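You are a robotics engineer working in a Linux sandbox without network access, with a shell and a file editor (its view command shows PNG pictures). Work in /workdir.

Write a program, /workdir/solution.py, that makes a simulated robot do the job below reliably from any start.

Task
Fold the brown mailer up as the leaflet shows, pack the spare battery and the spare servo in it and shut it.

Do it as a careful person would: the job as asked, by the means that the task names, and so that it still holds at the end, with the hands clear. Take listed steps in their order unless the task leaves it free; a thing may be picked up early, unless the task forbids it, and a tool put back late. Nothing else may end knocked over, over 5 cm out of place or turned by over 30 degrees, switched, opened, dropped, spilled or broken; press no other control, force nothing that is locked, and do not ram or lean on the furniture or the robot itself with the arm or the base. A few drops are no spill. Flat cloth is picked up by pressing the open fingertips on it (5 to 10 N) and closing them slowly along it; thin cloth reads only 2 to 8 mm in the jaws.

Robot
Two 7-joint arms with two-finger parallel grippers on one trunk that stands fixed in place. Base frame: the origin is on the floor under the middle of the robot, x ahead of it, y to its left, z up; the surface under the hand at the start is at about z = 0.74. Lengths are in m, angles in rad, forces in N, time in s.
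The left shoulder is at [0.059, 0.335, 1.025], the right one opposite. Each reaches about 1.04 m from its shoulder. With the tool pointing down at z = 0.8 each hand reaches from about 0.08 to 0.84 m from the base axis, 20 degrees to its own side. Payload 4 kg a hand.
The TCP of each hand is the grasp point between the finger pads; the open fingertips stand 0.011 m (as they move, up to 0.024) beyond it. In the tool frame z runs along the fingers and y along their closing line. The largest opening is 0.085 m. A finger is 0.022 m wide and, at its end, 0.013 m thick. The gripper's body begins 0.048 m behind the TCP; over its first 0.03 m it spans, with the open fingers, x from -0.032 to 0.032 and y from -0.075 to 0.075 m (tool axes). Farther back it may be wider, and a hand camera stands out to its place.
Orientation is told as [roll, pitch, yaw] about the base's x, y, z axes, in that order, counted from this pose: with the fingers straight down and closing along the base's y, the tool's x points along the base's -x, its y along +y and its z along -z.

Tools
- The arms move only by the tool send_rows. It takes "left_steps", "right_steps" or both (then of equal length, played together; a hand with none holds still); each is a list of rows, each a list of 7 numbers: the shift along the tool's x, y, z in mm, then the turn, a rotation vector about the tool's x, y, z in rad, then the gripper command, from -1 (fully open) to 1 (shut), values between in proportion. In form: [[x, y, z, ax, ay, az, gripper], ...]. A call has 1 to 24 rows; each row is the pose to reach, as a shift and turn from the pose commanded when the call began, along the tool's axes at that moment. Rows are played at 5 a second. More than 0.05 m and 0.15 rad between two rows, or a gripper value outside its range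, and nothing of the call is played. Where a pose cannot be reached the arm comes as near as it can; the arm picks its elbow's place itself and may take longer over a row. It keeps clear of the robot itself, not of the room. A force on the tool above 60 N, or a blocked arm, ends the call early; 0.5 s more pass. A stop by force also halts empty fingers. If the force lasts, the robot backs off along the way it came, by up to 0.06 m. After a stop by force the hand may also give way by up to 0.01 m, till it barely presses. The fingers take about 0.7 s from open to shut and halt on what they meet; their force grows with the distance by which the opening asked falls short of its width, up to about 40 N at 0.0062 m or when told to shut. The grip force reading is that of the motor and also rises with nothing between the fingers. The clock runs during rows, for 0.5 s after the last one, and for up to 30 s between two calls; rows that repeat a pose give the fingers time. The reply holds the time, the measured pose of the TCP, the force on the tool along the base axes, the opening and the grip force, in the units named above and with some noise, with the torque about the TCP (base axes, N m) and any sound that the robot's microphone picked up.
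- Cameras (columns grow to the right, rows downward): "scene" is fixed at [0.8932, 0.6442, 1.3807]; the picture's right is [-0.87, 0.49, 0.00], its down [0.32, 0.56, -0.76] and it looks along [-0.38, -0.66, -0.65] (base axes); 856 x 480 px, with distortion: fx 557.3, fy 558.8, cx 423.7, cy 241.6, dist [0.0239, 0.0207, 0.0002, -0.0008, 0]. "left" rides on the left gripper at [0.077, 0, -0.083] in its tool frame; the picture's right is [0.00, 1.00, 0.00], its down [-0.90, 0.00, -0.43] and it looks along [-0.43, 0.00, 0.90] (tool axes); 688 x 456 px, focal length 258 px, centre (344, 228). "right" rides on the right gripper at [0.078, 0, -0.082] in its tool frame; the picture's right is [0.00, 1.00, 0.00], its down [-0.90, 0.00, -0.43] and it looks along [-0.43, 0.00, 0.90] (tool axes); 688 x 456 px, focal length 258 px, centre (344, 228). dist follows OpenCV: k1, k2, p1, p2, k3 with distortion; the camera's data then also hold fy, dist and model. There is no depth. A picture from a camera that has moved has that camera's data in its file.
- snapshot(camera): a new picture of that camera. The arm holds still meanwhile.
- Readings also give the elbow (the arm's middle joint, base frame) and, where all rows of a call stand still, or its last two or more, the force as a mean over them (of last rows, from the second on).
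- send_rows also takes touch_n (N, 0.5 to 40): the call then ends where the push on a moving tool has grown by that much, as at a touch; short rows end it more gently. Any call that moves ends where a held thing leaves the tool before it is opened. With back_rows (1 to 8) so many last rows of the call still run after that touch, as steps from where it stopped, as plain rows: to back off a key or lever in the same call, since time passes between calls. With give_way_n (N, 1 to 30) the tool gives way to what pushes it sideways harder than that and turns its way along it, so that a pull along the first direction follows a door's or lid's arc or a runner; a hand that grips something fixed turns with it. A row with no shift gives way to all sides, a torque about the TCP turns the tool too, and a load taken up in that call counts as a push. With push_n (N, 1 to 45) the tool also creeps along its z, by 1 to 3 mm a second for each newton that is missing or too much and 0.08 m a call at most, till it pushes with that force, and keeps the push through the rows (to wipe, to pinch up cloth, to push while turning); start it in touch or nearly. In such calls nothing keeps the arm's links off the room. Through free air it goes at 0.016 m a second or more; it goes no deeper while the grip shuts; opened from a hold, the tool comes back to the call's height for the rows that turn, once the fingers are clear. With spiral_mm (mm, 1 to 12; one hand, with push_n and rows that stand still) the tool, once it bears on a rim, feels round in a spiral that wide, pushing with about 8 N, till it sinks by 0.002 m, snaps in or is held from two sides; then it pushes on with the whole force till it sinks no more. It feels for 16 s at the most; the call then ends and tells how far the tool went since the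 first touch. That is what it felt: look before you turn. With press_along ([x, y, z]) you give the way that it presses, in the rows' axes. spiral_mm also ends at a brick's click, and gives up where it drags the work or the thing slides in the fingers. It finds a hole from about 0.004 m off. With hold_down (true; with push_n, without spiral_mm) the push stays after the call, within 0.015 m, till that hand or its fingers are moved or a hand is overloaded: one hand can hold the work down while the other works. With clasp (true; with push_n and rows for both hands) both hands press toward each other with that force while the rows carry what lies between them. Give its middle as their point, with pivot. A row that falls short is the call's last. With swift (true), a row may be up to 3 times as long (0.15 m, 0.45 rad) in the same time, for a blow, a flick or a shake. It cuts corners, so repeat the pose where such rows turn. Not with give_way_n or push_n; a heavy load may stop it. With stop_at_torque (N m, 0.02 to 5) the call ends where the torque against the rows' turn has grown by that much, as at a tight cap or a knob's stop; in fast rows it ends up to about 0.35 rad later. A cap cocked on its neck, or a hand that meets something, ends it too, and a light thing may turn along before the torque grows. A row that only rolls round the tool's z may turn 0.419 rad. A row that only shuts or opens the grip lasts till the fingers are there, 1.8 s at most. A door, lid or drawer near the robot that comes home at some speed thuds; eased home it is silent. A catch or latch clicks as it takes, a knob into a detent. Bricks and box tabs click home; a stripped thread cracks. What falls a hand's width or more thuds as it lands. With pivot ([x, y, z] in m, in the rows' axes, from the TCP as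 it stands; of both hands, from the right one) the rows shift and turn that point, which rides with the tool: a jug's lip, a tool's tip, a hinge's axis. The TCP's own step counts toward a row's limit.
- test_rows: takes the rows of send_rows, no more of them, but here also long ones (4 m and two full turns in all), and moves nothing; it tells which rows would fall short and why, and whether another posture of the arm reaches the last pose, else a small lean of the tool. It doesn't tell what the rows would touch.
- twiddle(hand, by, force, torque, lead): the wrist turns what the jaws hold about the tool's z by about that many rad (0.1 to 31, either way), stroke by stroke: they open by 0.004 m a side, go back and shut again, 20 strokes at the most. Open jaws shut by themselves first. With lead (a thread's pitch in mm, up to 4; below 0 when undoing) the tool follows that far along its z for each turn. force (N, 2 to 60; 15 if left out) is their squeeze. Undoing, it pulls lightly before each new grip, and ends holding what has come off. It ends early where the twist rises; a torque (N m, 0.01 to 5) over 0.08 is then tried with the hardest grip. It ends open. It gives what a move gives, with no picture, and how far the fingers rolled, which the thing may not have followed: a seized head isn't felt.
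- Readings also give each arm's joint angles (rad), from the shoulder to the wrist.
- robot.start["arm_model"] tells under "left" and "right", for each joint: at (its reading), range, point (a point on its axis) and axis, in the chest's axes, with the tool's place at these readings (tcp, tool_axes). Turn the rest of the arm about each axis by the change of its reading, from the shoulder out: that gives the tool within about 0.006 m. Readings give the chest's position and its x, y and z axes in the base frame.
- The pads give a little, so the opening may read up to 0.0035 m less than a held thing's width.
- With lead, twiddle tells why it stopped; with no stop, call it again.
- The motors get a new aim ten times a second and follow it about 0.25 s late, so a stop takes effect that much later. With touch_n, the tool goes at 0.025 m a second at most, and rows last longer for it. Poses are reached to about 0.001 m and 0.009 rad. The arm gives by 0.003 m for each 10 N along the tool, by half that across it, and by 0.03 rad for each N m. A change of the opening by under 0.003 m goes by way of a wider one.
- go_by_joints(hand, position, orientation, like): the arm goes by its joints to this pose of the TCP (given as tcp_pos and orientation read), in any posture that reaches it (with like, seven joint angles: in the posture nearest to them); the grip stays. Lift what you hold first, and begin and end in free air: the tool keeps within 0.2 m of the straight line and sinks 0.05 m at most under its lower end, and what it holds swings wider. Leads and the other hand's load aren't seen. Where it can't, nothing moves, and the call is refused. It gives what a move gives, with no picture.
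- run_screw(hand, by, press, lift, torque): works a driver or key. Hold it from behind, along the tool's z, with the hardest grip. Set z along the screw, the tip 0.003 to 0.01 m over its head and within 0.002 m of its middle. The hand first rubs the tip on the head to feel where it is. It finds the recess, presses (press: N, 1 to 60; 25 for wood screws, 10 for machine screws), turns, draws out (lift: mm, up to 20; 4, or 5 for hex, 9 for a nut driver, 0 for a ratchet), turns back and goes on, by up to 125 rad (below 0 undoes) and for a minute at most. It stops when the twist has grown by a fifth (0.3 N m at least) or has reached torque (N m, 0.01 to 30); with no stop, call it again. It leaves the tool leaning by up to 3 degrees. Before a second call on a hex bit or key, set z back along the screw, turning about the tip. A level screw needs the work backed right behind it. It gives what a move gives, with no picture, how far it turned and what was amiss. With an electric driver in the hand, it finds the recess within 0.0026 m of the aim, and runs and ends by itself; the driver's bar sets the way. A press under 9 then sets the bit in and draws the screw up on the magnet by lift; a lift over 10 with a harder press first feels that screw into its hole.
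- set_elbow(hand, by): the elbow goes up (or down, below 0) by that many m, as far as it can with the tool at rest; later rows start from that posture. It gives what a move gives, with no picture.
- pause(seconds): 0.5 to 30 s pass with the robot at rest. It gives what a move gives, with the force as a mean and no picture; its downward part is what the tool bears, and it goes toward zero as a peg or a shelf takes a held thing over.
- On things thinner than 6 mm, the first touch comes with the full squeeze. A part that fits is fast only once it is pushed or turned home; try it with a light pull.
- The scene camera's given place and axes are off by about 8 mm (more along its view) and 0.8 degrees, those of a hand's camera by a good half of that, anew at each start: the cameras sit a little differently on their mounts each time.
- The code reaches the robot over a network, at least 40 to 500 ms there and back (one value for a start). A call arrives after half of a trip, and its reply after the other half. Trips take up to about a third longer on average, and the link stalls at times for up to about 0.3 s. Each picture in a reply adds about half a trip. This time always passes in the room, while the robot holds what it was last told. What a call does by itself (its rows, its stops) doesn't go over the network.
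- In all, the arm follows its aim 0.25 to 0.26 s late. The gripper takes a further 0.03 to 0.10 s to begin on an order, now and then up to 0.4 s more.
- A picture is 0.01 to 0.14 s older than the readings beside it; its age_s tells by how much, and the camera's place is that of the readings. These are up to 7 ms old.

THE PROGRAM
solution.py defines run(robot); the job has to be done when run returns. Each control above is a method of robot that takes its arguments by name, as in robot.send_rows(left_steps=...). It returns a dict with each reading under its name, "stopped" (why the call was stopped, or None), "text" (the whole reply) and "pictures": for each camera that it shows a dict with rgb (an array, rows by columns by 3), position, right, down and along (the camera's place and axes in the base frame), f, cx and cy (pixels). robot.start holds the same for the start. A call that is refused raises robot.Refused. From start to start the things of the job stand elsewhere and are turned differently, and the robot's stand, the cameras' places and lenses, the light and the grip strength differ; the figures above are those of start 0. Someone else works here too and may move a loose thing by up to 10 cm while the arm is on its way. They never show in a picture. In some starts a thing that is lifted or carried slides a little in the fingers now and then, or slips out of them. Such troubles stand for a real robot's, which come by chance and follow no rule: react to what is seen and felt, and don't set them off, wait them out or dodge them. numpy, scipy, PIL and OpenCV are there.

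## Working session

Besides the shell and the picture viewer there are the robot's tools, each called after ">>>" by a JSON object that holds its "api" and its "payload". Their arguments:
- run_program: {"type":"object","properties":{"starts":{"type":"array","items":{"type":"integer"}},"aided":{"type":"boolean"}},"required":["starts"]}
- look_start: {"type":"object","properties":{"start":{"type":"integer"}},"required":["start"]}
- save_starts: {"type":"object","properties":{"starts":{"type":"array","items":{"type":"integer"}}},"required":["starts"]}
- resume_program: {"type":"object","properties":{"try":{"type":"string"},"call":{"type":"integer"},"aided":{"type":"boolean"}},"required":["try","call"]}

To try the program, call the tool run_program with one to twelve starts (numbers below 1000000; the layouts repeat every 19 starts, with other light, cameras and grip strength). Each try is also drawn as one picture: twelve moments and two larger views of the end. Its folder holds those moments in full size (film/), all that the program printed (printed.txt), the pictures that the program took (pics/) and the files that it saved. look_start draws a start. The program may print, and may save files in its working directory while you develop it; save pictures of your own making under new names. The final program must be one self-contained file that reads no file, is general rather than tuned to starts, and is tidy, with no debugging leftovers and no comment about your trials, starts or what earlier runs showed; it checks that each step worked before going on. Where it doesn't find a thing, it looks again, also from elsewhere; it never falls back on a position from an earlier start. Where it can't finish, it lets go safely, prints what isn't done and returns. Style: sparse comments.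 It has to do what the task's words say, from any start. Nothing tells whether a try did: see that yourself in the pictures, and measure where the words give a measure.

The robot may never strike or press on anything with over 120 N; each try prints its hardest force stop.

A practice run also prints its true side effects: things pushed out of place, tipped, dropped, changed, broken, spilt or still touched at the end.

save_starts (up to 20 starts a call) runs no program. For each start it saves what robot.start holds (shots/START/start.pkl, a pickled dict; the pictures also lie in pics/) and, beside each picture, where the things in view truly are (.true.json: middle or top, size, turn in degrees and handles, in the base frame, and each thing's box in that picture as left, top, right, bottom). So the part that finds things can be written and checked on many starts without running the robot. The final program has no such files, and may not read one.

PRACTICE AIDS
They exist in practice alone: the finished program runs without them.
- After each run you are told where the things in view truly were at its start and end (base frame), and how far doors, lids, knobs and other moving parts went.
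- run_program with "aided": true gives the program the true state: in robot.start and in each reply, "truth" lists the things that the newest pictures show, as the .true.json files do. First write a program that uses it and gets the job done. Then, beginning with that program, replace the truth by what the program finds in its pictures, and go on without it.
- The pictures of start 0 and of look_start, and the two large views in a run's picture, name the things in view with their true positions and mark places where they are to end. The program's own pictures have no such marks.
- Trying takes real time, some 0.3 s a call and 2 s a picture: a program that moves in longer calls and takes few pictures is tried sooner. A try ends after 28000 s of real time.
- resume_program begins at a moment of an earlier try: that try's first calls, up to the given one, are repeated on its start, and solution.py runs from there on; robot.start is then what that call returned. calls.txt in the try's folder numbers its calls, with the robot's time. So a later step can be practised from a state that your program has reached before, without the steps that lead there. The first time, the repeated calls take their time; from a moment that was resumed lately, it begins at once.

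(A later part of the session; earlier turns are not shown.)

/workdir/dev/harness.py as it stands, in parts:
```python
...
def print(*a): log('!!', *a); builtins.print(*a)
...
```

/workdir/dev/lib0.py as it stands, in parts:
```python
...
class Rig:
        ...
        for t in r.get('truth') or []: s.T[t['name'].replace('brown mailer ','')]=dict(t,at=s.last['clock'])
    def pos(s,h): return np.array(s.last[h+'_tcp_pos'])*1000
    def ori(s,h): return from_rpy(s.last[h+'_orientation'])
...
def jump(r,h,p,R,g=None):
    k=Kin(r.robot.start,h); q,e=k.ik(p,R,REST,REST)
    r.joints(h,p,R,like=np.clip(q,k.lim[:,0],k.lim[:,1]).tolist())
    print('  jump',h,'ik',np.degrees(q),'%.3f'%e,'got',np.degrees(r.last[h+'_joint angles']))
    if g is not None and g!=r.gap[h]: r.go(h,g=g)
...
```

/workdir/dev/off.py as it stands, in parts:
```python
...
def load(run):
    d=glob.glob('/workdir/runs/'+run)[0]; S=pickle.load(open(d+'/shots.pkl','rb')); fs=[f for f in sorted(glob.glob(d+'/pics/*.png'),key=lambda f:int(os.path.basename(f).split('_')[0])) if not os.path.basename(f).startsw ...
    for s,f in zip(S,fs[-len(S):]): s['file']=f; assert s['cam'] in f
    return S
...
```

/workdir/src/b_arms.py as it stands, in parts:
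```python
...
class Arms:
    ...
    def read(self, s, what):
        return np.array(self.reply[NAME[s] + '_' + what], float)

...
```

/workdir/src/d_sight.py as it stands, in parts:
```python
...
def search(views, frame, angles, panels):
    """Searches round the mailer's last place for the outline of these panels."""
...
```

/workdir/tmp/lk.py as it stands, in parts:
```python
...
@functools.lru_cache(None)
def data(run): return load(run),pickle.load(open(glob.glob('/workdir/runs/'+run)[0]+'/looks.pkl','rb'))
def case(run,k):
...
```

View /workdir/tmp/a.png

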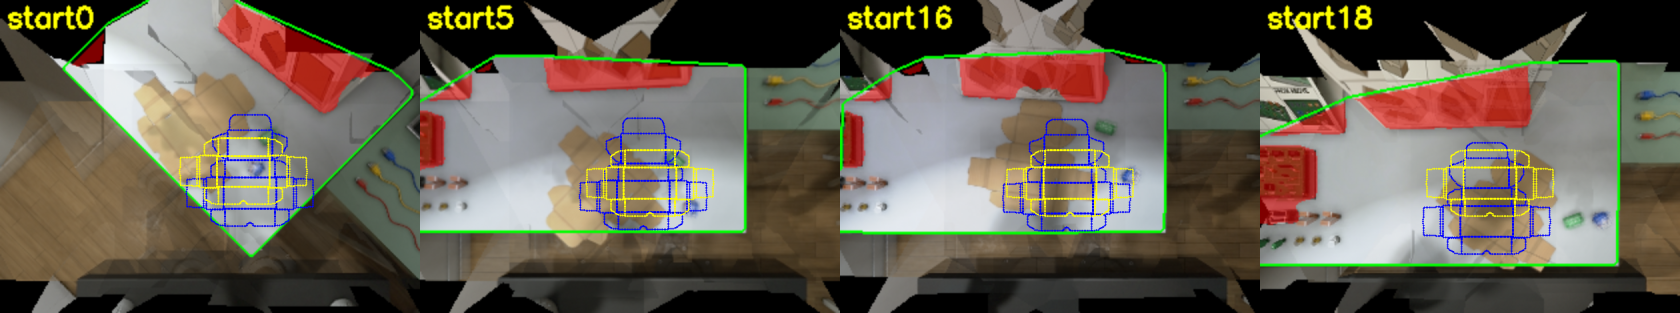

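>>> {"api": "run_program", "payload": {"starts": [0,9,18,20,21,22,23,25], "aided": true}}

```text
start 0: the program ran to its end; ended at 828 s after 420 calls; force stops 0; side effects: none; picture: runs/058_start0/film.png
truly, at the start (base frame, m): brown mailer middle [0.591, 0.149, 0.741], turned -142.0 degrees; spare battery middle [0.586, -0.105, 0.748], turned 123.0 degrees; brown mailer inside top [0.593, 0.146, 0.743], turned -142.0 degrees; spare servo middle [0.492, -0.068, 0.749], turned 160.0 degrees; red plug middle [0.446, -0.38, 0.746], turned -45.0 degrees; brown mailer right lid wing middle [0.611, -0.017, 0.741], turned to 0.0 degrees (shut 90.0, open 0.0); brown mailer front wall middle [0.547, 0.207, 0.741], turned to 0.0 degrees (shut 90.0, open 0.0); brown mailer right front ear middle [0.472, 0.148, 0.741], turned to -0.0 degrees (shut 90.0, open 0.0); yellow plug middle [0.489, -0.42, 0.746], turned -45.0 degrees; brown mailer right back ear middle [0.559, 0.035, 0.741], turned to 0.0 degrees (shut 90.0, open 0.0); brown mailer left front ear middle [0.623, 0.264, 0.741], turned to -0.0 degrees (shut 90.0, open 0.0); brown mailer right inner wall middle [0.461, 0.05, 0.741], turned to -0.0 degrees (shut 90.0, open 0.0); brown mailer right wall top middle [0.484, 0.067, 0.741], turned to -0.0 degrees (shut 90.0, open 0.0); brown mailer right outer wall middle [0.508, 0.085, 0.741], turned to -0.0 degrees (shut 90.0, open 0.0); blue plug middle [0.531, -0.463, 0.746], turned -45.0 degrees; brown mailer tuck flap middle [0.72, -0.019, 0.741], turned to -0.0 degrees (shut 90.0, open 0.0)
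truly, at the end (base frame, m): brown mailer middle [0.447, 0.005, 0.741], turned -89.0 degrees; brown mailer left inner wall middle [0.445, 0.1, 0.795], turned to 63.2 degrees (shut 90.0, open 0.0); brown mailer left wall top middle [0.444, 0.123, 0.78], turned to 48.6 degrees (shut 90.0, open 0.0); brown mailer right wall top middle [0.448, -0.07, 0.795], turned to 84.1 degrees (shut 90.0, open 0.0); brown mailer right front ear middle [0.42, -0.071, 0.767], turned to 89.3 degrees (shut 90.0, open 0.0); brown mailer left front ear middle [0.417, 0.077, 0.767], turned to 97.2 degrees (shut 90.0, open 0.0); brown mailer left outer wall middle [0.445, 0.103, 0.759], turned to 41.3 degrees (shut 90.0, open 0.0); brown mailer right outer wall middle [0.448, -0.073, 0.768], turned to 89.4 degrees (shut 90.0, open 0.0); brown mailer right inner wall middle [0.448, -0.066, 0.77], turned to 95.1 degrees (shut 90.0, open 0.0); brown mailer left lid wing middle [0.451, 0.071, 0.773], turned to 94.3 degrees (shut 90.0, open 0.0); brown mailer left back ear middle [0.473, 0.081, 0.768], turned to 88.2 degrees (shut 90.0, open 0.0); brown mailer lid middle [0.451, 0.005, 0.792], turned to 96.1 degrees (shut 90.0, open 0.0); brown mailer front wall middle [0.399, 0.004, 0.768], turned to 86.9 degrees (shut 90.0, open 0.0); brown mailer tuck flap middle [0.405, 0.004, 0.767], turned to 82.7 degrees (shut 90.0, open 0.0); brown mailer back wall middle [0.495, 0.006, 0.768], turned to 86.8 degrees (shut 90.0, open 0.0); red plug middle [0.446, -0.38, 0.746], turned -45.0 degrees
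truly, parts that move: brown mailer right lid wing turns from 90 (shut) to 0 (open) degrees: 0 at the start, 0 to 162.5 on the way, 94.4 at the end; brown mailer front wall turns from 90 (shut) to 0 (open) degrees: 0 at the start, 0 to 145.1 on the way, 86.9 at the end; brown mailer right front ear turns from 90 (shut) to 0 (open) degrees: -0 at the start, -24.7 to 162.8 on the way, 89.3 at the end; brown mailer right back ear turns from 90 (shut) to 0 (open) degrees: 0 at the start, 0 to 152.8 on the way, 89.3 at the end; brown mailer left front ear turns from 90 (shut) to 0 (open) degrees: -0 at the start, -24.7 to 171.2 on the way, 97.2 at the end; brown mailer right inner wall turns from 90 (shut) to 0 (open) degrees: -0 at the start, -0 to 110.3 on the way, 95.1 at the end; brown mailer right wall top turns from 90 (shut) to 0 (open) degrees: -0 at the start, -0 to 95.2 on the way, 84.1 at the end; brown mailer right outer wall turns from 90 (shut) to 0 (open) degrees: -0 at the start, -0.2 to 90.6 on the way, 89.4 at the end
the front wall: the servo was not gripped
the front wall: the front wall did not lift
packing the battery: a hand did not get to its place: out of reach
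packing the servo: a hand did not get to its place: out of reach

start 9: the program ran to its end; ended at 539 s after 249 calls; force stops 0; side effects: none; picture: runs/058_start9/film.png
truly, at the start (base frame, m): brown mailer middle [0.612, 0.101, 0.741], turned 156.0 degrees; spare battery middle [0.411, -0.047, 0.748], turned 98.0 degrees; brown mailer inside top [0.61, 0.097, 0.743], turned 156.0 degrees; spare servo middle [0.389, -0.161, 0.749], turned 123.0 degrees; brown mailer right front ear middle [0.555, 0.205, 0.741], turned to -0.0 degrees (shut 90.0, open 0.0); brown mailer right inner wall middle [0.463, 0.168, 0.741], turned to -0.0 degrees (shut 90.0, open 0.0); brown mailer right wall top middle [0.489, 0.156, 0.741], turned to -0.0 degrees (shut 90.0, open 0.0); brown mailer right outer wall middle [0.516, 0.144, 0.741], turned to -0.0 degrees (shut 90.0, open 0.0); brown mailer right back ear middle [0.496, 0.074, 0.741], turned to 0.0 degrees (shut 90.0, open 0.0); brown mailer front wall middle [0.642, 0.167, 0.741], turned to 0.0 degrees (shut 90.0, open 0.0); brown mailer back wall middle [0.582, 0.034, 0.741], turned to -0.0 degrees (shut 90.0, open 0.0); brown mailer tuck flap middle [0.525, -0.093, 0.741], turned to -0.0 degrees (shut 90.0, open 0.0); brown mailer right lid wing middle [0.474, 0.004, 0.741], turned to 0.0 degrees (shut 90.0, open 0.0); red plug middle [0.446, -0.38, 0.746], turned -45.0 degrees; brown mailer left front ear middle [0.728, 0.127, 0.741], turned to -0.0 degrees (shut 90.0, open 0.0); brown mailer lid middle [0.553, -0.031, 0.741], turned to -0.0 degrees (shut 90.0, open 0.0)
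truly, at the end (base frame, m): brown mailer middle [0.229, 0.236, 0.069], turned -169.0 degrees; spare battery middle [0.56, -0.365, 0.748], turned 99.0 degrees; brown mailer inside top [0.228, 0.239, 0.067], turned -169.0 degrees; spare servo middle [0.633, -0.407, 0.749], turned 127.0 degrees; red plug middle [0.446, -0.38, 0.746], turned -45.0 degrees; yellow plug middle [0.489, -0.42, 0.746], turned -45.0 degrees; blue plug middle [0.531, -0.463, 0.746], turned -45.0 degrees
truly, parts that move: brown mailer right front ear turns from 90 (shut) to 0 (open) degrees: -0 at the start, -21.5 to 0.2 on the way, -9 at the end; brown mailer right inner wall turns from 90 (shut) to 0 (open) degrees: -0 at the start, -0 to 3.9 on the way, 0.9 at the end; brown mailer right wall top turns from 90 (shut) to 0 (open) degrees: -0 at the start, -0 to 4.2 on the way, 0.9 at the end; brown mailer right outer wall turns from 90 (shut) to 0 (open) degrees: -0 at the start, -0 to 6.3 on the way, 0 at the end; brown mailer right back ear turns from 90 (shut) to 0 (open) degrees: 0 at the start, -1.5 to 1.3 on the way, 0.4 at the end; brown mailer front wall turns from 90 (shut) to 0 (open) degrees: 0 at the start, -0.2 to 143.9 on the way, 83.2 at the end; brown mailer back wall turns from 90 (shut) to 0 (open) degrees: -0 at the start, -12.9 to 1.6 on the way, -0 at the end; brown mailer tuck flap turns from 90 (shut) to 0 (open) degrees: -0 at the start, -0 to 101.4 on the way, 38.4 at the end
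the back wall: the back wall did not stay up
the back wall: the back wall did not stay up
the back wall: the back wall did not stay up
the back wall: the mailer is out of reach

start 18: the program ran to its end; ended at 854 s after 423 calls; force stops 0; side effects: none; picture: runs/058_start18/film.png
truly, at the start (base frame, m): brown mailer middle [0.322, -0.01, 0.741], turned -124.0 degrees; spare battery middle [0.336, -0.24, 0.748], turned -69.0 degrees; brown mailer inside top [0.325, -0.012, 0.743], turned -124.0 degrees; spare servo middle [0.341, -0.321, 0.749], turned -61.0 degrees; brown mailer left outer wall middle [0.38, 0.077, 0.741], turned to -0.0 degrees (shut 90.0, open 0.0); brown mailer left back ear middle [0.434, 0.029, 0.741], turned to 0.0 degrees (shut 90.0, open 0.0); brown mailer back wall middle [0.383, -0.051, 0.741], turned to -0.0 degrees (shut 90.0, open 0.0); brown mailer left wall top middle [0.397, 0.102, 0.741], turned to -0.0 degrees (shut 90.0, open 0.0); brown mailer left front ear middle [0.315, 0.108, 0.741], turned to -0.0 degrees (shut 90.0, open 0.0); brown mailer left inner wall middle [0.413, 0.126, 0.741], turned to -0.0 degrees (shut 90.0, open 0.0); brown mailer front wall middle [0.262, 0.03, 0.741], turned to 0.0 degrees (shut 90.0, open 0.0); brown mailer left lid wing middle [0.49, -0.019, 0.741], turned to 0.0 degrees (shut 90.0, open 0.0); brown mailer lid middle [0.442, -0.091, 0.741], turned to -0.0 degrees (shut 90.0, open 0.0); brown mailer right back ear middle [0.329, -0.129, 0.741], turned to 0.0 degrees (shut 90.0, open 0.0); brown mailer right outer wall middle [0.264, -0.097, 0.741], turned to -0.0 degrees (shut 90.0, open 0.0); brown mailer right front ear middle [0.21, -0.049, 0.741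], turned to -0.0 degrees (shut 90.0, open 0.0)
truly, at the end (base frame, m): brown mailer middle [0.362, 0.088, 0.741], turned -4.0 degrees; spare battery middle [0.335, 0.071, 0.751], turned 86.0 degrees; brown mailer inside top [0.362, 0.092, 0.743], turned -4.0 degrees; spare servo middle [0.476, -0.008, 0.758], turned -13.0 degrees; brown mailer left wall top middle [0.287, 0.093, 0.794], turned to 92.4 degrees (shut 90.0, open 0.0); brown mailer tuck flap middle [0.364, 0.121, 0.896], turned to 57.1 degrees (shut 90.0, open 0.0); brown mailer left front ear middle [0.285, 0.064, 0.769], turned to 89.3 degrees (shut 90.0, open 0.0); brown mailer front wall middle [0.358, 0.038, 0.767], turned to 83.2 degrees (shut 90.0, open 0.0); brown mailer left inner wall middle [0.291, 0.093, 0.769], turned to 86.8 degrees (shut 90.0, open 0.0); brown mailer left lid wing middle [0.28, 0.146, 0.839], turned to 0.1 degrees (shut 90.0, open 0.0); brown mailer left outer wall middle [0.283, 0.094, 0.768], turned to 89.4 degrees (shut 90.0, open 0.0); brown mailer lid middle [0.366, 0.14, 0.839], turned to 5.9 degrees (shut 90.0, open 0.0); brown mailer right wall top middle [0.437, 0.082, 0.794], turned to 92.5 degrees (shut 90.0, open 0.0); brown mailer back wall middle [0.365, 0.137, 0.768], turned to 83.8 degrees (shut 90.0, open 0.0); brown mailer right inner wall middle [0.433, 0.083, 0.769], turned to 86.7 degrees (shut 90.0, open 0.0); brown mailer right outer wall middle [0.44, 0.082, 0.768], turned to 89.4 degrees (shut 90.0, open 0.0)
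truly, parts that move: brown mailer left outer wall turns from 90 (shut) to 0 (open) degrees: -0 at the start, -0 to 90.7 on the way, 89.4 at the end; brown mailer left back ear turns from 90 (shut) to 0 (open) degrees: 0 at the start, 0 to 162.7 on the way, 89.3 at the end; brown mailer back wall turns from 90 (shut) to 0 (open) degrees: -0 at the start, -0 to 133.7 on the way, 83.8 at the end; brown mailer left wall top turns from 90 (shut) to 0 (open) degrees: -0 at the start, -0 to 94 on the way, 92.4 at the end; brown mailer left front ear turns from 90 (shut) to 0 (open) degrees: -0 at the start, -19.6 to 165.7 on the way, 89.3 at the end; brown mailer left inner wall turns from 90 (shut) to 0 (open) degrees: -0 at the start, -0 to 110.2 on the way, 86.8 at the end; brown mailer front wall turns from 90 (shut) to 0 (open) degrees: 0 at the start, 0 to 143.2 on the way, 83.2 at the end; brown mailer left lid wing turns from 90 (shut) to 0 (open) degrees: 0 at the start, 0 to 0.1 on the way, 0.1 at the end
the right side: the right side did not stay up
the right side: the right side did not stay up
the right side: the right side did not stay up
packing the battery: a hand did not get to its place: out of reach
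packing the servo: a hand did not get to its place: out of reach
packing the servo: a hand did not get to its place: out of reach
packing the servo: a hand did not get to its place: out of reach
packing the servo: the front wall was not pinched

start 20: the program ran to its end; ended at 746 s after 367 calls; force stops 0; side effects: none; picture: runs/058_start20/film.png
truly, at the start (base frame, m): brown mailer middle [0.347, 0.021, 0.741], turned -122.0 degrees; spare battery middle [0.392, -0.21, 0.748], turned -49.0 degrees; brown mailer inside top [0.35, 0.019, 0.743], turned -122.0 degrees; spare servo middle [0.307, -0.291, 0.749], turned -175.0 degrees; red plug middle [0.584, -0.453, 0.746], turned 0.0 degrees; yellow plug middle [0.643, -0.451, 0.746], turned 0.0 degrees; brown mailer back wall middle [0.409, -0.018, 0.741], turned to -0.0 degrees (shut 90.0, open 0.0); brown mailer left outer wall middle [0.403, 0.11, 0.741], turned to -0.0 degrees (shut 90.0, open 0.0); brown mailer left back ear middle [0.458, 0.064, 0.741], turned to 0.0 degrees (shut 90.0, open 0.0); brown mailer front wall middle [0.285, 0.06, 0.741], turned to 0.0 degrees (shut 90.0, open 0.0); brown mailer left wall top middle [0.419, 0.136, 0.741], turned to -0.0 degrees (shut 90.0, open 0.0); brown mailer left front ear middle [0.337, 0.14, 0.741], turned to -0.0 degrees (shut 90.0, open 0.0); brown mailer lid middle [0.469, -0.056, 0.741], turned to -0.0 degrees (shut 90.0, open 0.0); brown mailer right back ear middle [0.357, -0.097, 0.741], turned to 0.0 degrees (shut 90.0, open 0.0); brown mailer right outer wall middle [0.291, -0.067, 0.741], turned to -0.0 degrees (shut 90.0, open 0.0); blue plug middle [0.703, -0.451, 0.746], turned 0.0 degrees
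truly, at the end (base frame, m): brown mailer middle [0.45, 0.005, 0.741], turned -90.0 degrees; brown mailer left wall top middle [0.45, 0.08, 0.794], turned to 94.0 degrees (shut 90.0, open 0.0); brown mailer right wall top middle [0.45, -0.07, 0.794], turned to 94.0 degrees (shut 90.0, open 0.0); brown mailer left outer wall middle [0.45, 0.083, 0.768], turned to 89.5 degrees (shut 90.0, open 0.0); brown mailer right outer wall middle [0.45, -0.074, 0.768], turned to 89.5 degrees (shut 90.0, open 0.0); brown mailer left lid wing middle [0.451, 0.07, 0.773], turned to 95.5 degrees (shut 90.0, open 0.0); brown mailer left inner wall middle [0.45, 0.076, 0.768], turned to 85.2 degrees (shut 90.0, open 0.0); brown mailer right lid wing middle [0.451, -0.06, 0.773], turned to 96.6 degrees (shut 90.0, open 0.0); brown mailer right inner wall middle [0.45, -0.067, 0.768], turned to 85.2 degrees (shut 90.0, open 0.0); brown mailer lid middle [0.45, 0.005, 0.792], turned to 91.6 degrees (shut 90.0, open 0.0); brown mailer front wall middle [0.403, 0.005, 0.768], turned to 89.0 degrees (shut 90.0, open 0.0); brown mailer back wall middle [0.496, 0.005, 0.768], turned to 91.3 degrees (shut 90.0, open 0.0); plug-in relay middle [0.348, 0.468, 0.755], turned -97.0 degrees; push-on knob middle [0.278, 0.467, 0.748], turned -94.0 degrees; mailer leaflet middle [0.739, -0.023, 0.873], turned -87.0 degrees; yellow plug middle [0.643, -0.451, 0.746], turned 0.0 degrees
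truly, parts that move: brown mailer back wall turns from 90 (shut) to 0 (open) degrees: -0 at the start, -0 to 133.8 on the way, 91.3 at the end; brown mailer left outer wall turns from 90 (shut) to 0 (open) degrees: -0 at the start, -0.2 to 90.8 on the way, 89.5 at the end; brown mailer left back ear turns from 90 (shut) to 0 (open) degrees: 0 at the start, -0.4 to 162.7 on the way, 89.4 at the end; brown mailer front wall turns from 90 (shut) to 0 (open) degrees: 0 at the start, 0 to 143.7 on the way, 89 at the end; brown mailer left wall top turns from 90 (shut) to 0 (open) degrees: -0 at the start, -0 to 94.2 on the way, 94 at the end; brown mailer left front ear turns from 90 (shut) to 0 (open) degrees: -0 at the start, -21 to 168.4 on the way, 89.4 at the end; brown mailer lid turns from 90 (shut) to 0 (open) degrees: -0 at the start, -2.5 to 91.6 on the way, 91.6 at the end; brown mailer right back ear turns from 90 (shut) to 0 (open) degrees: 0 at the start, 0 to 159.3 on the way, 89.4 at the end
packing the battery: a hand did not get to its place: out of reach
packing the servo: a hand did not get to its place: out of reach

start 21: the program ran to its end; ended at 807 s after 383 calls; force stops 0; side effects: none; picture: runs/058_start21/film.png
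truly, at the start (base frame, m): brown mailer middle [0.291, 0.025, 0.741], turned -73.0 degrees; spare battery middle [0.325, -0.21, 0.748], turned -3.0 degrees; brown mailer inside top [0.295, 0.026, 0.743], turned -73.0 degrees; spare servo middle [0.483, -0.144, 0.749], turned -50.0 degrees; brown mailer tuck flap middle [0.495, 0.085, 0.741], turned to -0.0 degrees (shut 90.0, open 0.0); mailer leaflet middle [0.705, 0.079, 0.873], turned -75.0 degrees; brown mailer left lid wing middle [0.406, 0.148, 0.741], turned to 0.0 degrees (shut 90.0, open 0.0); red plug middle [0.584, -0.403, 0.746], turned 0.0 degrees; brown mailer lid middle [0.43, 0.066, 0.741], turned to -0.0 degrees (shut 90.0, open 0.0); yellow plug middle [0.643, -0.401, 0.746], turned 0.0 degrees; brown mailer left back ear middle [0.333, 0.136, 0.741], turned to 0.0 degrees (shut 90.0, open 0.0); brown mailer right lid wing middle [0.454, -0.016, 0.741], turned to 0.0 degrees (shut 90.0, open 0.0); brown mailer back wall middle [0.362, 0.046, 0.741], turned to -0.0 degrees (shut 90.0, open 0.0); blue plug middle [0.703, -0.401, 0.746], turned 0.0 degrees; brown mailer right back ear middle [0.387, -0.046, 0.741], turned to 0.0 degrees (shut 90.0, open 0.0); brown mailer left outer wall middle [0.262, 0.125, 0.741], turned to -0.0 degrees (shut 90.0, open 0.0)
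truly, at the end (base frame, m): brown mailer middle [0.444, 0.007, 0.741], turned -89.0 degrees; brown mailer left wall top middle [0.442, 0.082, 0.795], turned to 86.7 degrees (shut 90.0, open 0.0); brown mailer right wall top middle [0.445, -0.068, 0.795], turned to 81.3 degrees (shut 90.0, open 0.0); brown mailer left outer wall middle [0.442, 0.086, 0.768], turned to 89.5 degrees (shut 90.0, open 0.0); brown mailer left inner wall middle [0.442, 0.079, 0.769], turned to 92.5 degrees (shut 90.0, open 0.0); brown mailer right outer wall middle [0.445, -0.071, 0.768], turned to 89.5 degrees (shut 90.0, open 0.0); brown mailer right inner wall middle [0.445, -0.064, 0.77], turned to 97.8 degrees (shut 90.0, open 0.0); brown mailer right lid wing middle [0.446, -0.058, 0.773], turned to 94.4 degrees (shut 90.0, open 0.0); brown mailer lid middle [0.444, 0.007, 0.792], turned to 91.4 degrees (shut 90.0, open 0.0); brown mailer front wall middle [0.396, 0.006, 0.768], turned to 87.2 degrees (shut 90.0, open 0.0); brown mailer tuck flap middle [0.4, 0.006, 0.767], turned to 88.0 degrees (shut 90.0, open 0.0); brown mailer back wall middle [0.489, 0.008, 0.768], turned to 91.4 degrees (shut 90.0, open 0.0); mailer leaflet middle [0.705, 0.079, 0.873], turned -75.0 degrees; red plug middle [0.584, -0.403, 0.746], turned 0.0 degrees; plug-in relay middle [0.348, 0.518, 0.755], turned -97.0 degrees; push-on knob middle [0.278, 0.517, 0.748], turned -94.0 degrees
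truly, parts that move: brown mailer tuck flap turns from 90 (shut) to 0 (open) degrees: -0 at the start, -34.4 to 102.5 on the way, 88 at the end; brown mailer left lid wing turns from 90 (shut) to 0 (open) degrees: 0 at the start, 0 to 161.7 on the way, 93.9 at the end; brown mailer lid turns from 90 (shut) to 0 (open) degrees: -0 at the start, -4.8 to 91.5 on the way, 91.4 at the end; brown mailer left back ear turns from 90 (shut) to 0 (open) degrees: 0 at the start, 0 to 158.5 on the way, 89.4 at the end; brown mailer right lid wing turns from 90 (shut) to 0 (open) degrees: 0 at the start, 0 to 168.7 on the way, 94.4 at the end; brown mailer back wall turns from 90 (shut) to 0 (open) degrees: -0 at the start, -0 to 134 on the way, 91.4 at the end; brown mailer right back ear turns from 90 (shut) to 0 (open) degrees: 0 at the start, 0 to 156.1 on the way, 89.4 at the end; brown mailer left outer wall turns from 90 (shut) to 0 (open) degrees: -0 at the start, -0.2 to 90.7 on the way, 89.5 at the end
packing the battery: a hand did not get to its place: out of reach
packing the servo: a hand did not get to its place: out of reach
packing the servo: a hand did not get to its place: out of reach

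start 22: the program ran to its end; ended at 138 s after 62 calls; force stops 0; side effects: none; picture: runs/058_start22/film.png
truly, at the start (base frame, m): brown mailer middle [0.369, 0.219, 0.741], turned -114.0 degrees; spare battery middle [0.471, 0.017, 0.748], turned -103.0 degrees; brown mailer inside top [0.372, 0.218, 0.743], turned -114.0 degrees; spare servo middle [0.286, -0.054, 0.749], turned -134.0 degrees; brown mailer right inner wall middle [0.302, 0.07, 0.741], turned to -0.0 degrees (shut 90.0, open 0.0); brown mailer right back ear middle [0.395, 0.104, 0.741], turned to 0.0 degrees (shut 90.0, open 0.0); brown mailer right wall top middle [0.314, 0.096, 0.741], turned to -0.0 degrees (shut 90.0, open 0.0); brown mailer right lid wing middle [0.466, 0.082, 0.741], turned to 0.0 degrees (shut 90.0, open 0.0); brown mailer right outer wall middle [0.326, 0.123, 0.741], turned to -0.0 degrees (shut 90.0, open 0.0); plug-in relay middle [0.348, 0.618, 0.755], turned -97.0 degrees; brown mailer right front ear middle [0.265, 0.162, 0.741], turned to -0.0 degrees (shut 90.0, open 0.0); brown mailer left inner wall middle [0.435, 0.369, 0.741], turned to -0.0 degrees (shut 90.0, open 0.0); brown mailer back wall middle [0.436, 0.19, 0.741], turned to -0.0 degrees (shut 90.0, open 0.0); brown mailer lid middle [0.501, 0.161, 0.741], turned to -0.0 degrees (shut 90.0, open 0.0); brown mailer left wall top middle [0.423, 0.343, 0.741], turned to -0.0 degrees (shut 90.0, open 0.0); plug-in relay middle [0.348, 0.683, 0.755], turned -93.0 degrees
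truly, at the end (base frame, m): brown mailer middle [0.369, 0.219, 0.742], turned -114.0 degrees; spare battery middle [0.471, 0.017, 0.748], turned -103.0 degrees; brown mailer inside top [0.372, 0.218, 0.743], turned -114.0 degrees; spare servo middle [0.286, -0.054, 0.749], turned -134.0 degrees; brown mailer right lid wing middle [0.466, 0.082, 0.742], turned to -0.0 degrees (shut 90.0, open 0.0); brown mailer right back ear middle [0.395, 0.104, 0.742], turned to 0.0 degrees (shut 90.0, open 0.0); brown mailer lid middle [0.501, 0.161, 0.742], turned to -0.0 degrees (shut 90.0, open 0.0); brown mailer tuck flap middle [0.562, 0.133, 0.742], turned to -0.0 degrees (shut 90.0, open 0.0); brown mailer back wall middle [0.436, 0.19, 0.742], turned to 0.0 degrees (shut 90.0, open 0.0); brown mailer right outer wall middle [0.326, 0.123, 0.742], turned to 0.0 degrees (shut 90.0, open 0.0); brown mailer right wall top middle [0.314, 0.096, 0.742], turned to -0.0 degrees (shut 90.0, open 0.0); brown mailer right inner wall middle [0.302, 0.07, 0.742], turned to -0.0 degrees (shut 90.0, open 0.0); brown mailer left lid wing middle [0.536, 0.239, 0.742], turned to -0.0 degrees (shut 90.0, open 0.0); brown mailer left back ear middle [0.472, 0.277, 0.742], turned to 0.0 degrees (shut 90.0, open 0.0); brown mailer right front ear middle [0.265, 0.162, 0.742], turned to -0.0 degrees (shut 90.0, open 0.0); mailer leaflet middle [0.675, 0.264, 0.873], turned -71.0 degrees
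truly, parts that move: brown mailer right inner wall turns from 90 (shut) to 0 (open) degrees: -0 at the start, -0 to -0 on the way, -0 at the end; brown mailer right back ear turns from 90 (shut) to 0 (open) degrees: 0 at the start, 0 to 0 on the way, 0 at the end; brown mailer right wall top turns from 90 (shut) to 0 (open) degrees: -0 at the start, -0 to -0 on the way, -0 at the end; brown mailer right lid wing turns from 90 (shut) to 0 (open) degrees: 0 at the start, 0 to 0 on the way, -0 at the end; brown mailer right outer wall turns from 90 (shut) to 0 (open) degrees: -0 at the start, -0 to -0 on the way, 0 at the end; brown mailer right front ear turns from 90 (shut) to 0 (open) degrees: -0 at the start, -0 to -0 on the way, -0 at the end; brown mailer left inner wall turns from 90 (shut) to 0 (open) degrees: -0 at the start, -0 to -0 on the way, -0 at the end; brown mailer back wall turns from 90 (shut) to 0 (open) degrees: -0 at the start, -0 to -0 on the way, 0 at the end
the front wall: a hand did not get to its place: out of reach
the front wall: a hand did not get to its place: out of reach
the front wall: a hand did not get to its place: out of reach
the front wall: a hand did not get to its place: out of reach

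start 23: the program ran to its end; ended at 809 s after 392 calls; force stops 0; side effects: none; picture: runs/058_start23/film.png
truly, at the start (base frame, m): brown mailer middle [0.303, 0.11, 0.741], turned -65.0 degrees; spare battery middle [0.462, -0.087, 0.748], turned -65.0 degrees; brown mailer inside top [0.306, 0.112, 0.743], turned -65.0 degrees; spare servo middle [0.471, -0.178, 0.749], turned -15.0 degrees; brown mailer tuck flap middle [0.494, 0.201, 0.741], turned to -0.0 degrees (shut 90.0, open 0.0); brown mailer lid middle [0.433, 0.172, 0.741], turned to -0.0 degrees (shut 90.0, open 0.0); brown mailer left lid wing middle [0.397, 0.249, 0.741], turned to 0.0 degrees (shut 90.0, open 0.0); red plug middle [0.584, -0.303, 0.746], turned 0.0 degrees; brown mailer right lid wing middle [0.47, 0.094, 0.741], turned to 0.0 degrees (shut 90.0, open 0.0); brown mailer back wall middle [0.369, 0.141, 0.741], turned to -0.0 degrees (shut 90.0, open 0.0); yellow plug middle [0.643, -0.301, 0.746], turned 0.0 degrees; brown mailer left back ear middle [0.327, 0.226, 0.741], turned to 0.0 degrees (shut 90.0, open 0.0); mailer leaflet middle [0.736, 0.175, 0.873], turned -79.0 degrees; brown mailer right back ear middle [0.408, 0.055, 0.741], turned to 0.0 degrees (shut 90.0, open 0.0); blue plug middle [0.703, -0.301, 0.746], turned 0.0 degrees; brown mailer right inner wall middle [0.373, -0.038, 0.741], turned to -0.0 degrees (shut 90.0, open 0.0)
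truly, at the end (base frame, m): brown mailer middle [0.437, 0.011, 0.741], turned -90.0 degrees; spare battery middle [0.432, -0.119, 0.748], turned 4.0 degrees; brown mailer inside top [0.441, 0.011, 0.743], turned -90.0 degrees; spare servo middle [0.644, -0.182, 0.749], turned -15.0 degrees; brown mailer right lid wing middle [0.487, -0.075, 0.839], turned to 1.2 degrees (shut 90.0, open 0.0); brown mailer right wall top middle [0.437, -0.064, 0.794], turned to 94.3 degrees (shut 90.0, open 0.0); brown mailer right outer wall middle [0.437, -0.067, 0.768], turned to 89.5 degrees (shut 90.0, open 0.0); brown mailer right inner wall middle [0.437, -0.06, 0.768], turned to 84.9 degrees (shut 90.0, open 0.0); brown mailer lid middle [0.487, 0.011, 0.839], turned to -0.0 degrees (shut 90.0, open 0.0); brown mailer tuck flap middle [0.488, 0.011, 0.907], turned to 5.2 degrees (shut 90.0, open 0.0); brown mailer front wall middle [0.391, 0.011, 0.768], turned to 91.2 degrees (shut 90.0, open 0.0); brown mailer back wall middle [0.485, 0.011, 0.768], turned to 88.0 degrees (shut 90.0, open 0.0); brown mailer left lid wing middle [0.487, 0.097, 0.839], turned to 0.1 degrees (shut 90.0, open 0.0); brown mailer left wall top middle [0.437, 0.086, 0.794], turned to 94.0 degrees (shut 90.0, open 0.0); brown mailer left inner wall middle [0.437, 0.083, 0.768], turned to 85.2 degrees (shut 90.0, open 0.0); brown mailer left outer wall middle [0.437, 0.09, 0.768], turned to 89.5 degrees (shut 90.0, open 0.0)
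truly, parts that move: brown mailer tuck flap turns from 90 (shut) to 0 (open) degrees: -0 at the start, -33.9 to 102.5 on the way, 5.2 at the end; brown mailer lid turns from 90 (shut) to 0 (open) degrees: -0 at the start, -0 to 5.5 on the way, -0 at the end; brown mailer left lid wing turns from 90 (shut) to 0 (open) degrees: 0 at the start, 0 to 0.1 on the way, 0.1 at the end; brown mailer right lid wing turns from 90 (shut) to 0 (open) degrees: 0 at the start, 0 to 1.5 on the way, 1.2 at the end; brown mailer back wall turns from 90 (shut) to 0 (open) degrees: -0 at the start, -0 to 134 on the way, 88 at the end; brown mailer left back ear turns from 90 (shut) to 0 (open) degrees: 0 at the start, 0 to 161.1 on the way, 89.4 at the end; brown mailer right back ear turns from 90 (shut) to 0 (open) degrees: 0 at the start, 0 to 153.1 on the way, 89.4 at the end; brown mailer right inner wall turns from 90 (shut) to 0 (open) degrees: -0 at the start, -0 to 109.3 on the way, 84.9 at the end
packing the battery: a hand did not get to its place: out of reach
packing the battery: a hand did not get to its place: out of reach
packing the battery: a finger came down on the battery
packing the battery: a finger came down on the battery

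start 25: the program ran to its end; ended at 622 s after 314 calls; force stops 0; side effects: none; picture: runs/058_start25/film.png
truly, at the start (base frame, m): brown mailer middle [0.426, 0.158, 0.741], turned -62.0 degrees; spare battery middle [0.36, -0.058, 0.748], turned 124.0 degrees; brown mailer inside top [0.429, 0.16, 0.743], turned -62.0 degrees; spare servo middle [0.626, -0.129, 0.749], turned -160.0 degrees; brown mailer left back ear middle [0.444, 0.276, 0.741], turned to 0.0 degrees (shut 90.0, open 0.0); brown mailer left lid wing middle [0.512, 0.302, 0.741], turned to 0.0 degrees (shut 90.0, open 0.0); brown mailer left wall top middle [0.362, 0.277, 0.741], turned to -0.0 degrees (shut 90.0, open 0.0); brown mailer left outer wall middle [0.376, 0.251, 0.741], turned to -0.0 degrees (shut 90.0, open 0.0); brown mailer left inner wall middle [0.348, 0.303, 0.741], turned to -0.0 degrees (shut 90.0, open 0.0); brown mailer back wall middle [0.49, 0.193, 0.741], turned to -0.0 degrees (shut 90.0, open 0.0); brown mailer lid middle [0.553, 0.227, 0.741], turned to -0.0 degrees (shut 90.0, open 0.0); brown mailer left front ear middle [0.318, 0.208, 0.741], turned to -0.0 degrees (shut 90.0, open 0.0); brown mailer tuck flap middle [0.612, 0.259, 0.741], turned to -0.0 degrees (shut 90.0, open 0.0); plug-in relay middle [0.398, 0.517, 0.755], turned -97.0 degrees; brown mailer right inner wall middle [0.503, 0.014, 0.741], turned to -0.0 degrees (shut 90.0, open 0.0); brown mailer right front ear middle [0.407, 0.041, 0.741], turned to -0.0 degrees (shut 90.0, open 0.0)
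truly, at the end (base frame, m): brown mailer middle [0.396, 0.137, 0.741], turned -143.0 degrees; spare battery middle [0.432, 0.14, 0.751], turned 127.0 degrees; brown mailer inside top [0.398, 0.134, 0.743], turned -143.0 degrees; spare servo middle [0.363, -0.016, 0.749], turned -131.0 degrees; brown mailer tuck flap middle [0.4, 0.131, 0.895], turned to 6.6 degrees (shut 90.0, open 0.0); brown mailer right lid wing middle [0.349, 0.055, 0.835], turned to 1.1 degrees (shut 90.0, open 0.0); brown mailer lid middle [0.418, 0.107, 0.835], turned to 34.9 degrees (shut 90.0, open 0.0); brown mailer right inner wall middle [0.326, 0.085, 0.797], turned to 63.2 degrees (shut 90.0, open 0.0); brown mailer right wall top middle [0.306, 0.07, 0.786], turned to 48.9 degrees (shut 90.0, open 0.0); brown mailer right back ear middle [0.354, 0.066, 0.77], turned to 87.0 degrees (shut 90.0, open 0.0); brown mailer right outer wall middle [0.319, 0.08, 0.762], turned to 50.0 degrees (shut 90.0, open 0.0); brown mailer back wall middle [0.426, 0.096, 0.768], turned to 79.2 degrees (shut 90.0, open 0.0); brown mailer right front ear middle [0.318, 0.115, 0.768], turned to 89.4 degrees (shut 90.0, open 0.0); brown mailer left lid wing middle [0.487, 0.158, 0.835], turned to 0.1 degrees (shut 90.0, open 0.0); brown mailer left wall top middle [0.456, 0.182, 0.795], turned to 74.6 degrees (shut 90.0, open 0.0); brown mailer front wall middle [0.366, 0.176, 0.768], turned to 84.9 degrees (shut 90.0, open 0.0)
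truly, parts that move: brown mailer left back ear turns from 90 (shut) to 0 (open) degrees: 0 at the start, -0.7 to 160.1 on the way, 89.5 at the end; brown mailer left lid wing turns from 90 (shut) to 0 (open) degrees: 0 at the start, 0 to 0.1 on the way, 0.1 at the end; brown mailer left wall top turns from 90 (shut) to 0 (open) degrees: -0 at the start, -0 to 87.8 on the way, 74.6 at the end; brown mailer left outer wall turns from 90 (shut) to 0 (open) degrees: -0 at the start, -0.2 to 90.9 on the way, 89.7 at the end; brown mailer left inner wall turns from 90 (shut) to 0 (open) degrees: -0 at the start, -0 to 110.7 on the way, 105.3 at the end; brown mailer back wall turns from 90 (shut) to 0 (open) degrees: -0 at the start, -0 to 134.8 on the way, 79.2 at the end; brown mailer lid turns from 90 (shut) to 0 (open) degrees: -0 at the start, -0 to 74.1 on the way, 34.9 at the end; brown mailer left front ear turns from 90 (shut) to 0 (open) degrees: -0 at the start, -19.6 to 168.3 on the way, 89.4 at the end
packing the battery: a hand did not get to its place: out of reach
packing the servo: a hand did not get to its place: out of reach
packing the servo: a hand did not get to its place: stopped in row 1 (left hand): the arm was blocked (arm near the other arm); the commanded pose is now the measured one
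packing the servo: a hand did not get to its place: stopped in row 1 (left hand): the arm was blocked (arm near the other arm); the commanded pose is now the measured one
packing the servo: a hand did not get to its place: stopped in row 2 (left hand): the arm was blocked (arm near the other arm); the commanded pose is now the measured one
```

```bash
cd /workdir/runs; grep -E '^==|!!|END|peer|picked|items|out of reach' 058_start0/log.txt | cut -c1-200; echo; cat 058_start22/log.txt | cut -c1-200 | head -20
```

```text
== 0 finding the things[] call 0 t=0
  items battery [ 586. -105.  748.] m[158.4 198.6] yaw -95 tilt 0 err 2 servo [492. -68. 749.] m[210.4 112. ] yaw -58 tilt 0 err 0
== 1 the front wall[] call 14 t=23
  items battery [ 586. -105.  748.] m[158.1 198.6] yaw -95 tilt 0 err 5 servo [492. -68. 749.] m[210.2 112. ] yaw -58 tilt 0 err 0
!! the front wall: the servo was not gripped
  items battery [ 586. -105.  748.] m[158.1 198.6] yaw -95 tilt 0 err 5 servo [ 439. -109.  749.] m[277.1 112.2] yaw -48 tilt 0 err 3
  picked servo right gap 35.3 ('err', array([0.6, 1.2]), 1.0)
  items battery [ 586. -105.  748.] m[158.1 198.4] yaw -95 tilt 0 err 5 servo [ 582. -238.  749.] m[242.3 301.5] yaw -47 tilt 0 err 3
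  picked battery right gap 30.1 ('err', array([0., 0.]), 90.0)
  items battery [ 550. -320.  748.] m[317.6 347.1] yaw -95 tilt 0 err 8 servo [ 582. -238.  749.] m[242.3 301.5] yaw -47 tilt 0 err 3
!! the front wall: the front wall did not lift
== 2 the back wall[] call 107 t=203
== 3 moving the mailer back[1] call 146 t=284
  items battery [ 550. -320.  748.] m[267.5 150.7] yaw -145 tilt 0 err 8 servo [ 582. -238.  749.] m[184.7 180.5] yaw -97 tilt 0 err 3
== 4 an ear[1, -1] call 156 t=299
== 5 an ear[1, 1] call 171 t=329
== 6 an ear[-1, -1] call 181 t=352
== 7 an ear[-1, 1] call 196 t=382
== 8 the left side[-1] call 207 t=412
== 9 the right side[1] call 254 t=500
== 10 packing the battery['battery'] call 297 t=582
  items battery [ 550. -320.  748.] m[328. 115.] yaw -145 tilt 0 err 8 servo [ 582. -238.  749.] m[245.  144.4] yaw -97 tilt 0 err 3
  picked battery right gap 29.8 ('err', array([0.5, 0.8]), 90.0)
     n=328 peer_in:1346 r[ -6. -17.  -1.] g52 l[ 6. 18.  1.] g14 out of reach 
     n=329 peer_in:1346 r[-10. -16.  -0.] g77 l[11. 16.  1.] g0 out of reach 
!! packing the battery: a hand did not get to its place: out of reach
     n=330 lift:297 r[-2. -3. -3.] g85 l[2. 3. 2.] g0 out of reach 
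  look57 n=337 peer_in:1348  (446 11 -92) err 0.2 0.1 0.3 | FR=90 BA=80 TU=5 rFE=89 rBE=89 rO=90 rT=77 rI=102 lI=63
  peer battery True {'battery': np.float64(-27.288924631294783)} [-27.3   9.2  15. ] (array([-27.2,   9.2,  10.9]), np.float64(-89.27414729154293), 0)
== 11 packing the servo['servo'] call 335 t=652
  items servo [ 582. -238.  749.] m[245.4 143. ] yaw -97 tilt 0 err 3
  picked servo right gap 35.4 ('err', array([-0.4,  1. ]), 0.0)
     n=354 peer_in:1346  out of reach 
     n=355 peer_in:1346  out of reach 
!! packing the servo: a hand did not get to its place: out of reach
     n=356 lift:297  out of reach 
     n=357 lift:297  out of reach 
  look61 n=365 peer_in:1348  (446 11 -92) err 0.6 0.1 0.2 | FR=90 BA=80 TU=5 rFE=89 rBE=89 rO=90 rT=77 rI=102 lI=63
  peer servo True {'battery': np.float64(-27.288924631294783), 'servo': np.float64(26.282380445824472)} [26.3  4.8 15. ] (array([25.5,  6.8, 11.9]), np.float64(-0.22414412172400944), 0)
== 12 the left wing[-1] call 363 t=699
== 13 the tuck[] call 377 t=729
== 14 the right wing[1] call 391 t=757
== 15 shutting the lid[] call 401 t=780
END DONE t=828 FR=87 BA=87 LI=96 TU=83 rFE=89 rBE=89 rO=89 rT=84 rI=95 rW=94 lFE=97 lBE=88 lO=41 lT=49 lI=63 lW=94

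== 0 finding the things[] call 0 t=0
  items battery [471.  17. 748.] m[143.3 174.9] yaw 11 tilt 0 err 3 servo [286. -54. 749.] m[283.2  34.7] yaw -20 tilt 0 err 3
  z 740.0 places [array([335.,  20.]), array([450.,  10.]), array([440.,  10.])] mount {1: array([-1.7,  5. ,  3. ,  0.1, -0.3, -0.3]), -1: array([ 2.6,  3.7,  1.8,  0.4, -0.5, -0.3])}
== 1 the front wall[] call 18 t=52
     n=20 views_from:884  out of reach 
     n=21 views_from:884  out of reach 
!! the front wall: a hand did not get to its place: out of reach
     n=23 lift:297  out of reach 
  look0 n=27 overview:920  (369 219 -114) err 0.3 0.6 0.1 | 
  look1 n=30 overview:920  (369 219 -114) err 0.2 0.6 0.1 | 
  items battery [471.  17. 748.] m[143.1 175.1] yaw 11 tilt 0 err 3 servo [286. -54. 749.] m[283.1  34.9] yaw -20 tilt 0 err 3
     n=31 pick:1036 r[-6. -4. -3.] g84 l[6. 3. 3.] g71  
     n=33 pick:1044 r[-7. -6. -4.] g85 l[7. 5. 2.] g61 out of reach 
     n=34 pick:1044 r[-8. -8. -3.] g85 l[8. 7. 4.] g53 out of reach 
!! the front wall: a hand did not get to its place: out of reach
     n=35 lift:297  out of reach 
     n=36 lift:297 r[-4. -2. 22.] g86 l[  3.  -0. -23.] g53  
     n=37 rise:975 r[-12.  -8.  19.] g86 l[ 11.  10. -19.] g53  
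  look2 n=40 overview:920  (369 219 -114) err 0.2 0.7 0.1 | 
  look3 n=43 overview:920  (369 219 -114) err 0.2 0.7 0.1 | 
```

```bash
cd /workdir/runs; grep -n -i -B1 -A0 'out of reach' 058_start22/replies.txt | cut -c1-420 | head -8; grep -n -i 'out of reach' 058_start20/replies.txt | cut -c1-420 | head -4
```

```text
295-left_elbow: [0.4231, 0.4817, 1.1778]
296:left hand out of reach, approached as far as the arm can: row 1 (row 1: joint 6, 7 at its end (1 is at the shoulder); short by 0.012 m and 0.0 rad)
--
318-left_elbow: [0.4178, 0.4807, 1.1874]
319:left hand out of reach, approached as far as the arm can: row 1 (row 1: joint 6, 7 at its end (1 is at the shoulder); short by 0.006 m and 0.0 rad)
--
362-left_elbow: [0.4171, 0.481, 1.1892]
363:left hand out of reach, approached as far as the arm can: row 5 (row 5: joint 6, 7 at its end (1 is at the shoulder); short by 0.006 m and 0.0 rad)
3825:left hand out of reach, approached as far as the arm can: row 11 (row 11: the arm would meet the other arm; short by 0.017 m and 0.105 rad)
3848:left hand out of reach, approached as far as the arm can: row 1 (row 1: the arm would meet the other arm; short by 0.014 m and 0.07 rad)
3879:right hand out of reach, approached as far as the arm can: row 7 (row 7: the arm would meet the other arm; short by 0.011 m and 0.0 rad)
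4216:left hand out of reach, approached as far as the arm can: row 2 (row 2: the arm would meet the other arm; short by 0.008 m and 0.052 rad)
```

```bash
cd /workdir; cat > tmp/j.py <<'E'
"j.py RUN a b: joints per call"
import sys,re,glob
t=open(glob.glob('/workdir/runs/'+sys.argv[1])[0]+'/replies.txt').read().split('--- ')[1:]
import numpy as np
np.set_printoptions(precision=0,suppress=True,linewidth=200)
for b in t:
    n=int(b.split()[0])
    if int(sys.argv[2])<=n<=int(sys.argv[3]):
        g=lambda k:np.array(eval(re.search(k+r': (\[.*?\])',b).group(1)))
        o=str(n)+' t'+re.search(r'clock: ([\d.]+)',b).group(1)
        for s in (sys.argv[4:] or ('left','right')):
            o+=' %s %s q%s e%s'%(s[0],(g(s+'_tcp_pos')*1000).round().astype(int),np.degrees(g(s+'_joint angles')).round().astype(int),(g(s+'_elbow')*1000).round().astype(int))
        m=re.findall(r'\(row \d+: (.*?);',b)
        print(re.sub(r'\[ +','[',re.sub(' +',' ',o)),*m[:1])
E
python3 tmp/j.py 058_start22 1 22; python3 - <<'E'
import pickle,numpy as np
st=pickle.load(open('/workdir/shots/3/start.pkl','rb'))
for s in ('left','right'):
    print(np.degrees(st[s+'_joint angles']).round(), st[s+'_tcp_pos'],st[s+'_orientation']); print(np.degrees(st['arm_model'][s]['range']).round().tolist())
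for k in range(19):
    st=pickle.load(open('/workdir/shots/%d/start.pkl'%k,'rb')); print(k,np.degrees(st['left_joint angles']).round().astype(int),np.degrees(st['right_joint angles']).round().astype(int))
E
```

```text
1 t5.6 l [439 432 1090] q[-6 11 12 87 -2 83 6] e[136 342 1440] r [350 -57 1090] q[42 12 -1 85 0 83 137] e[125 -274 1436]
2 t11.3 l [354 327 1089] q[-4 -2 -4 101 0 81 172] e[43 334 1442] r [350 -57 1090] q[42 12 -1 85 0 83 137] e[125 -274 1436]
3 t16.2 l [350 324 1090] q[103 -31 65 103 28 92 139] e[119 538 1387] r [350 -57 1090] q[42 12 -1 85 0 83 137] e[126 -278 1434]
6 t23.0 l [510 303 1090] q[153 -23 137 76 16 87 -15] e[209 390 1413] r [510 -37 1089] q[49 34 35 55 -19 96 -21] e[219 -154 1370]
7 t24.4 l [510 303 1040] q[153 -24 138 84 16 78 -16] e[215 394 1414] r [510 -36 1040] q[50 34 34 64 -18 87 -20] e[218 -150 1370]
10 t30.6 l [418 317 940] q[147 -17 141 112 13 55 -103] e[172 381 1427] r [417 78 940] q[76 44 54 76 -35 77 -113] e[137 -44 1326]
13 t37.5 l [406 261 940] q[134 -42 90 114 45 73 34] e[260 524 1338] r [417 -2 941] q[75 37 55 89 -32 71 -105] e[136 -82 1360]
14 t43.2 l [398 206 910] q[153 -76 65 116 66 105 175] e[428 507 1133] r [417 -2 941] q[75 37 55 89 -32 71 -105] e[136 -82 1360]
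15 t44.8 l [397 207 788] q[153 -89 78 124 82 99 173] e[438 513 1042] r [417 -2 941] q[75 37 55 89 -32 71 -105] e[134 -84 1358]
16 t48.3 l [397 207 767] q[153 -91 81 125 85 98 173] e[440 517 1025] r [417 -2 941] q[75 37 55 89 -32 71 -105] e[133 -86 1359]
17 t49.7 l [397 207 767] q[153 -91 81 125 85 98 173] e[440 517 1025] r [417 -2 941] q[75 37 55 89 -32 71 -105] e[133 -86 1359]
18 t51.9 l [397 206 827] q[153 -83 74 122 76 99 173] e[433 514 1080] r [417 -2 941] q[75 37 55 89 -32 71 -105] e[133 -86 1359]
19 t54.8 l [398 206 994] q[155 -71 56 106 59 115 176] e[420 489 1166] r [417 -2 981] q[76 34 56 85 -29 76 -107] e[129 -99 1370]
20 t55.9 l [398 205 1018] q[156 -69 54 103 58 117 176] e[423 482 1178] r [417 -3 1006] q[76 33 57 82 -28 80 -108] e[128 -108 1377] joint 6, 7 at its end (1 is at the shoulder)
21 t57.5 l [396 205 1024] q[156 -68 53 103 57 117 176] e[418 481 1187] r [417 -3 1030] q[75 32 57 79 -27 83 -109] e[126 -112 1379] joint 6, 7 at its end (1 is at the shoulder)
22 t60.0 l [396 205 1024] q[156 -68 53 103 57 117 176] e[418 481 1187] r [417 -2 1100] q[73 30 57 68 -25 95 -112] e[128 -126 1384]
[  37.   27.   86.   90.  -27.   88. -131.] [0.4305, 0.4559, 1.0748] [0.0, 0.0, 0.0]
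[[-175.0, 175.0], [-126.0, 126.0], [-175.0, 175.0], [2.0, 145.0], [-175.0, 175.0], [-117.0, 117.0], [-175.0, 175.0]]
[ 37.  18.  -7.  90.   2.  72. 136.] [0.3737, -0.0415, 1.0222] [0.0, 0.0, 0.0]
[[-175.0, 175.0], [-126.0, 126.0], [-175.0, 175.0], [2.0, 145.0], [-175.0, 175.0], [-117.0, 117.0], [-175.0, 175.0]]
0 [-13  18 -30  84   9  80 163] [-13  33 -50  83  25  76 141]
1 [  2  34 -37  75  20  78 142] [   6   37   50   71  -28   83 -139]
2 [ -3  32 -42  75  21  80 142] [-25  27 -53  91  23  73 148]
3 [  37   27   86   90  -27   88 -131] [ 37  18  -7  90   2  72 136]
4 [ -3  21 -24  81   9  79 159] [-25  33 -63  87  30  78 140]
5 [ -8  18 -25  83   8  81 163] [  8  23 -33  84  13  77 139]
6 [  32   38   66   87  -35   78 -143] [ -1  33 -40  76  21  79 142]
7 [-29  40 -70  81  37  84 141] [  8  23 -33  82  12  79 139]
8 [-10  26 -38  85  16  75 151] [-12  17 -47  88  13  80 144]
9 [-22  31 -56  87  26  76 143] [-16  28 -51  78  21  85 147]
10 [-14  31 -53  77  25  84 142] [  9  20 -28  80  10  82 143]
11 [  23   34   53   78  -27   81 -150] [ 19  21 -19  76   7  83 143]
12 [-10  22 -31  90  12  71 157] [  7  34 -33  70  18  80 141]
13 [  20   22   36   81  -13   82 -164] [ -2  34 -39  81  22  72 141]
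14 [ 16  25 -25  81  11  76 138] [-39  37 -82  89  37  86 136]
15 [  18   29   48   80  -21   80 -151] [ 38  17  -6  84   2  80 135]
16 [-21  23 -48  81  17  83 153] [ -4  31 -41  75  20  81 144]
17 [  19   26   40   90  -17   70 -156] [  1  21 -39  81  13  83 141]
18 [ 27  22 -26  85  10  75 127] [  30   22   58   85  -19   83 -151]
```

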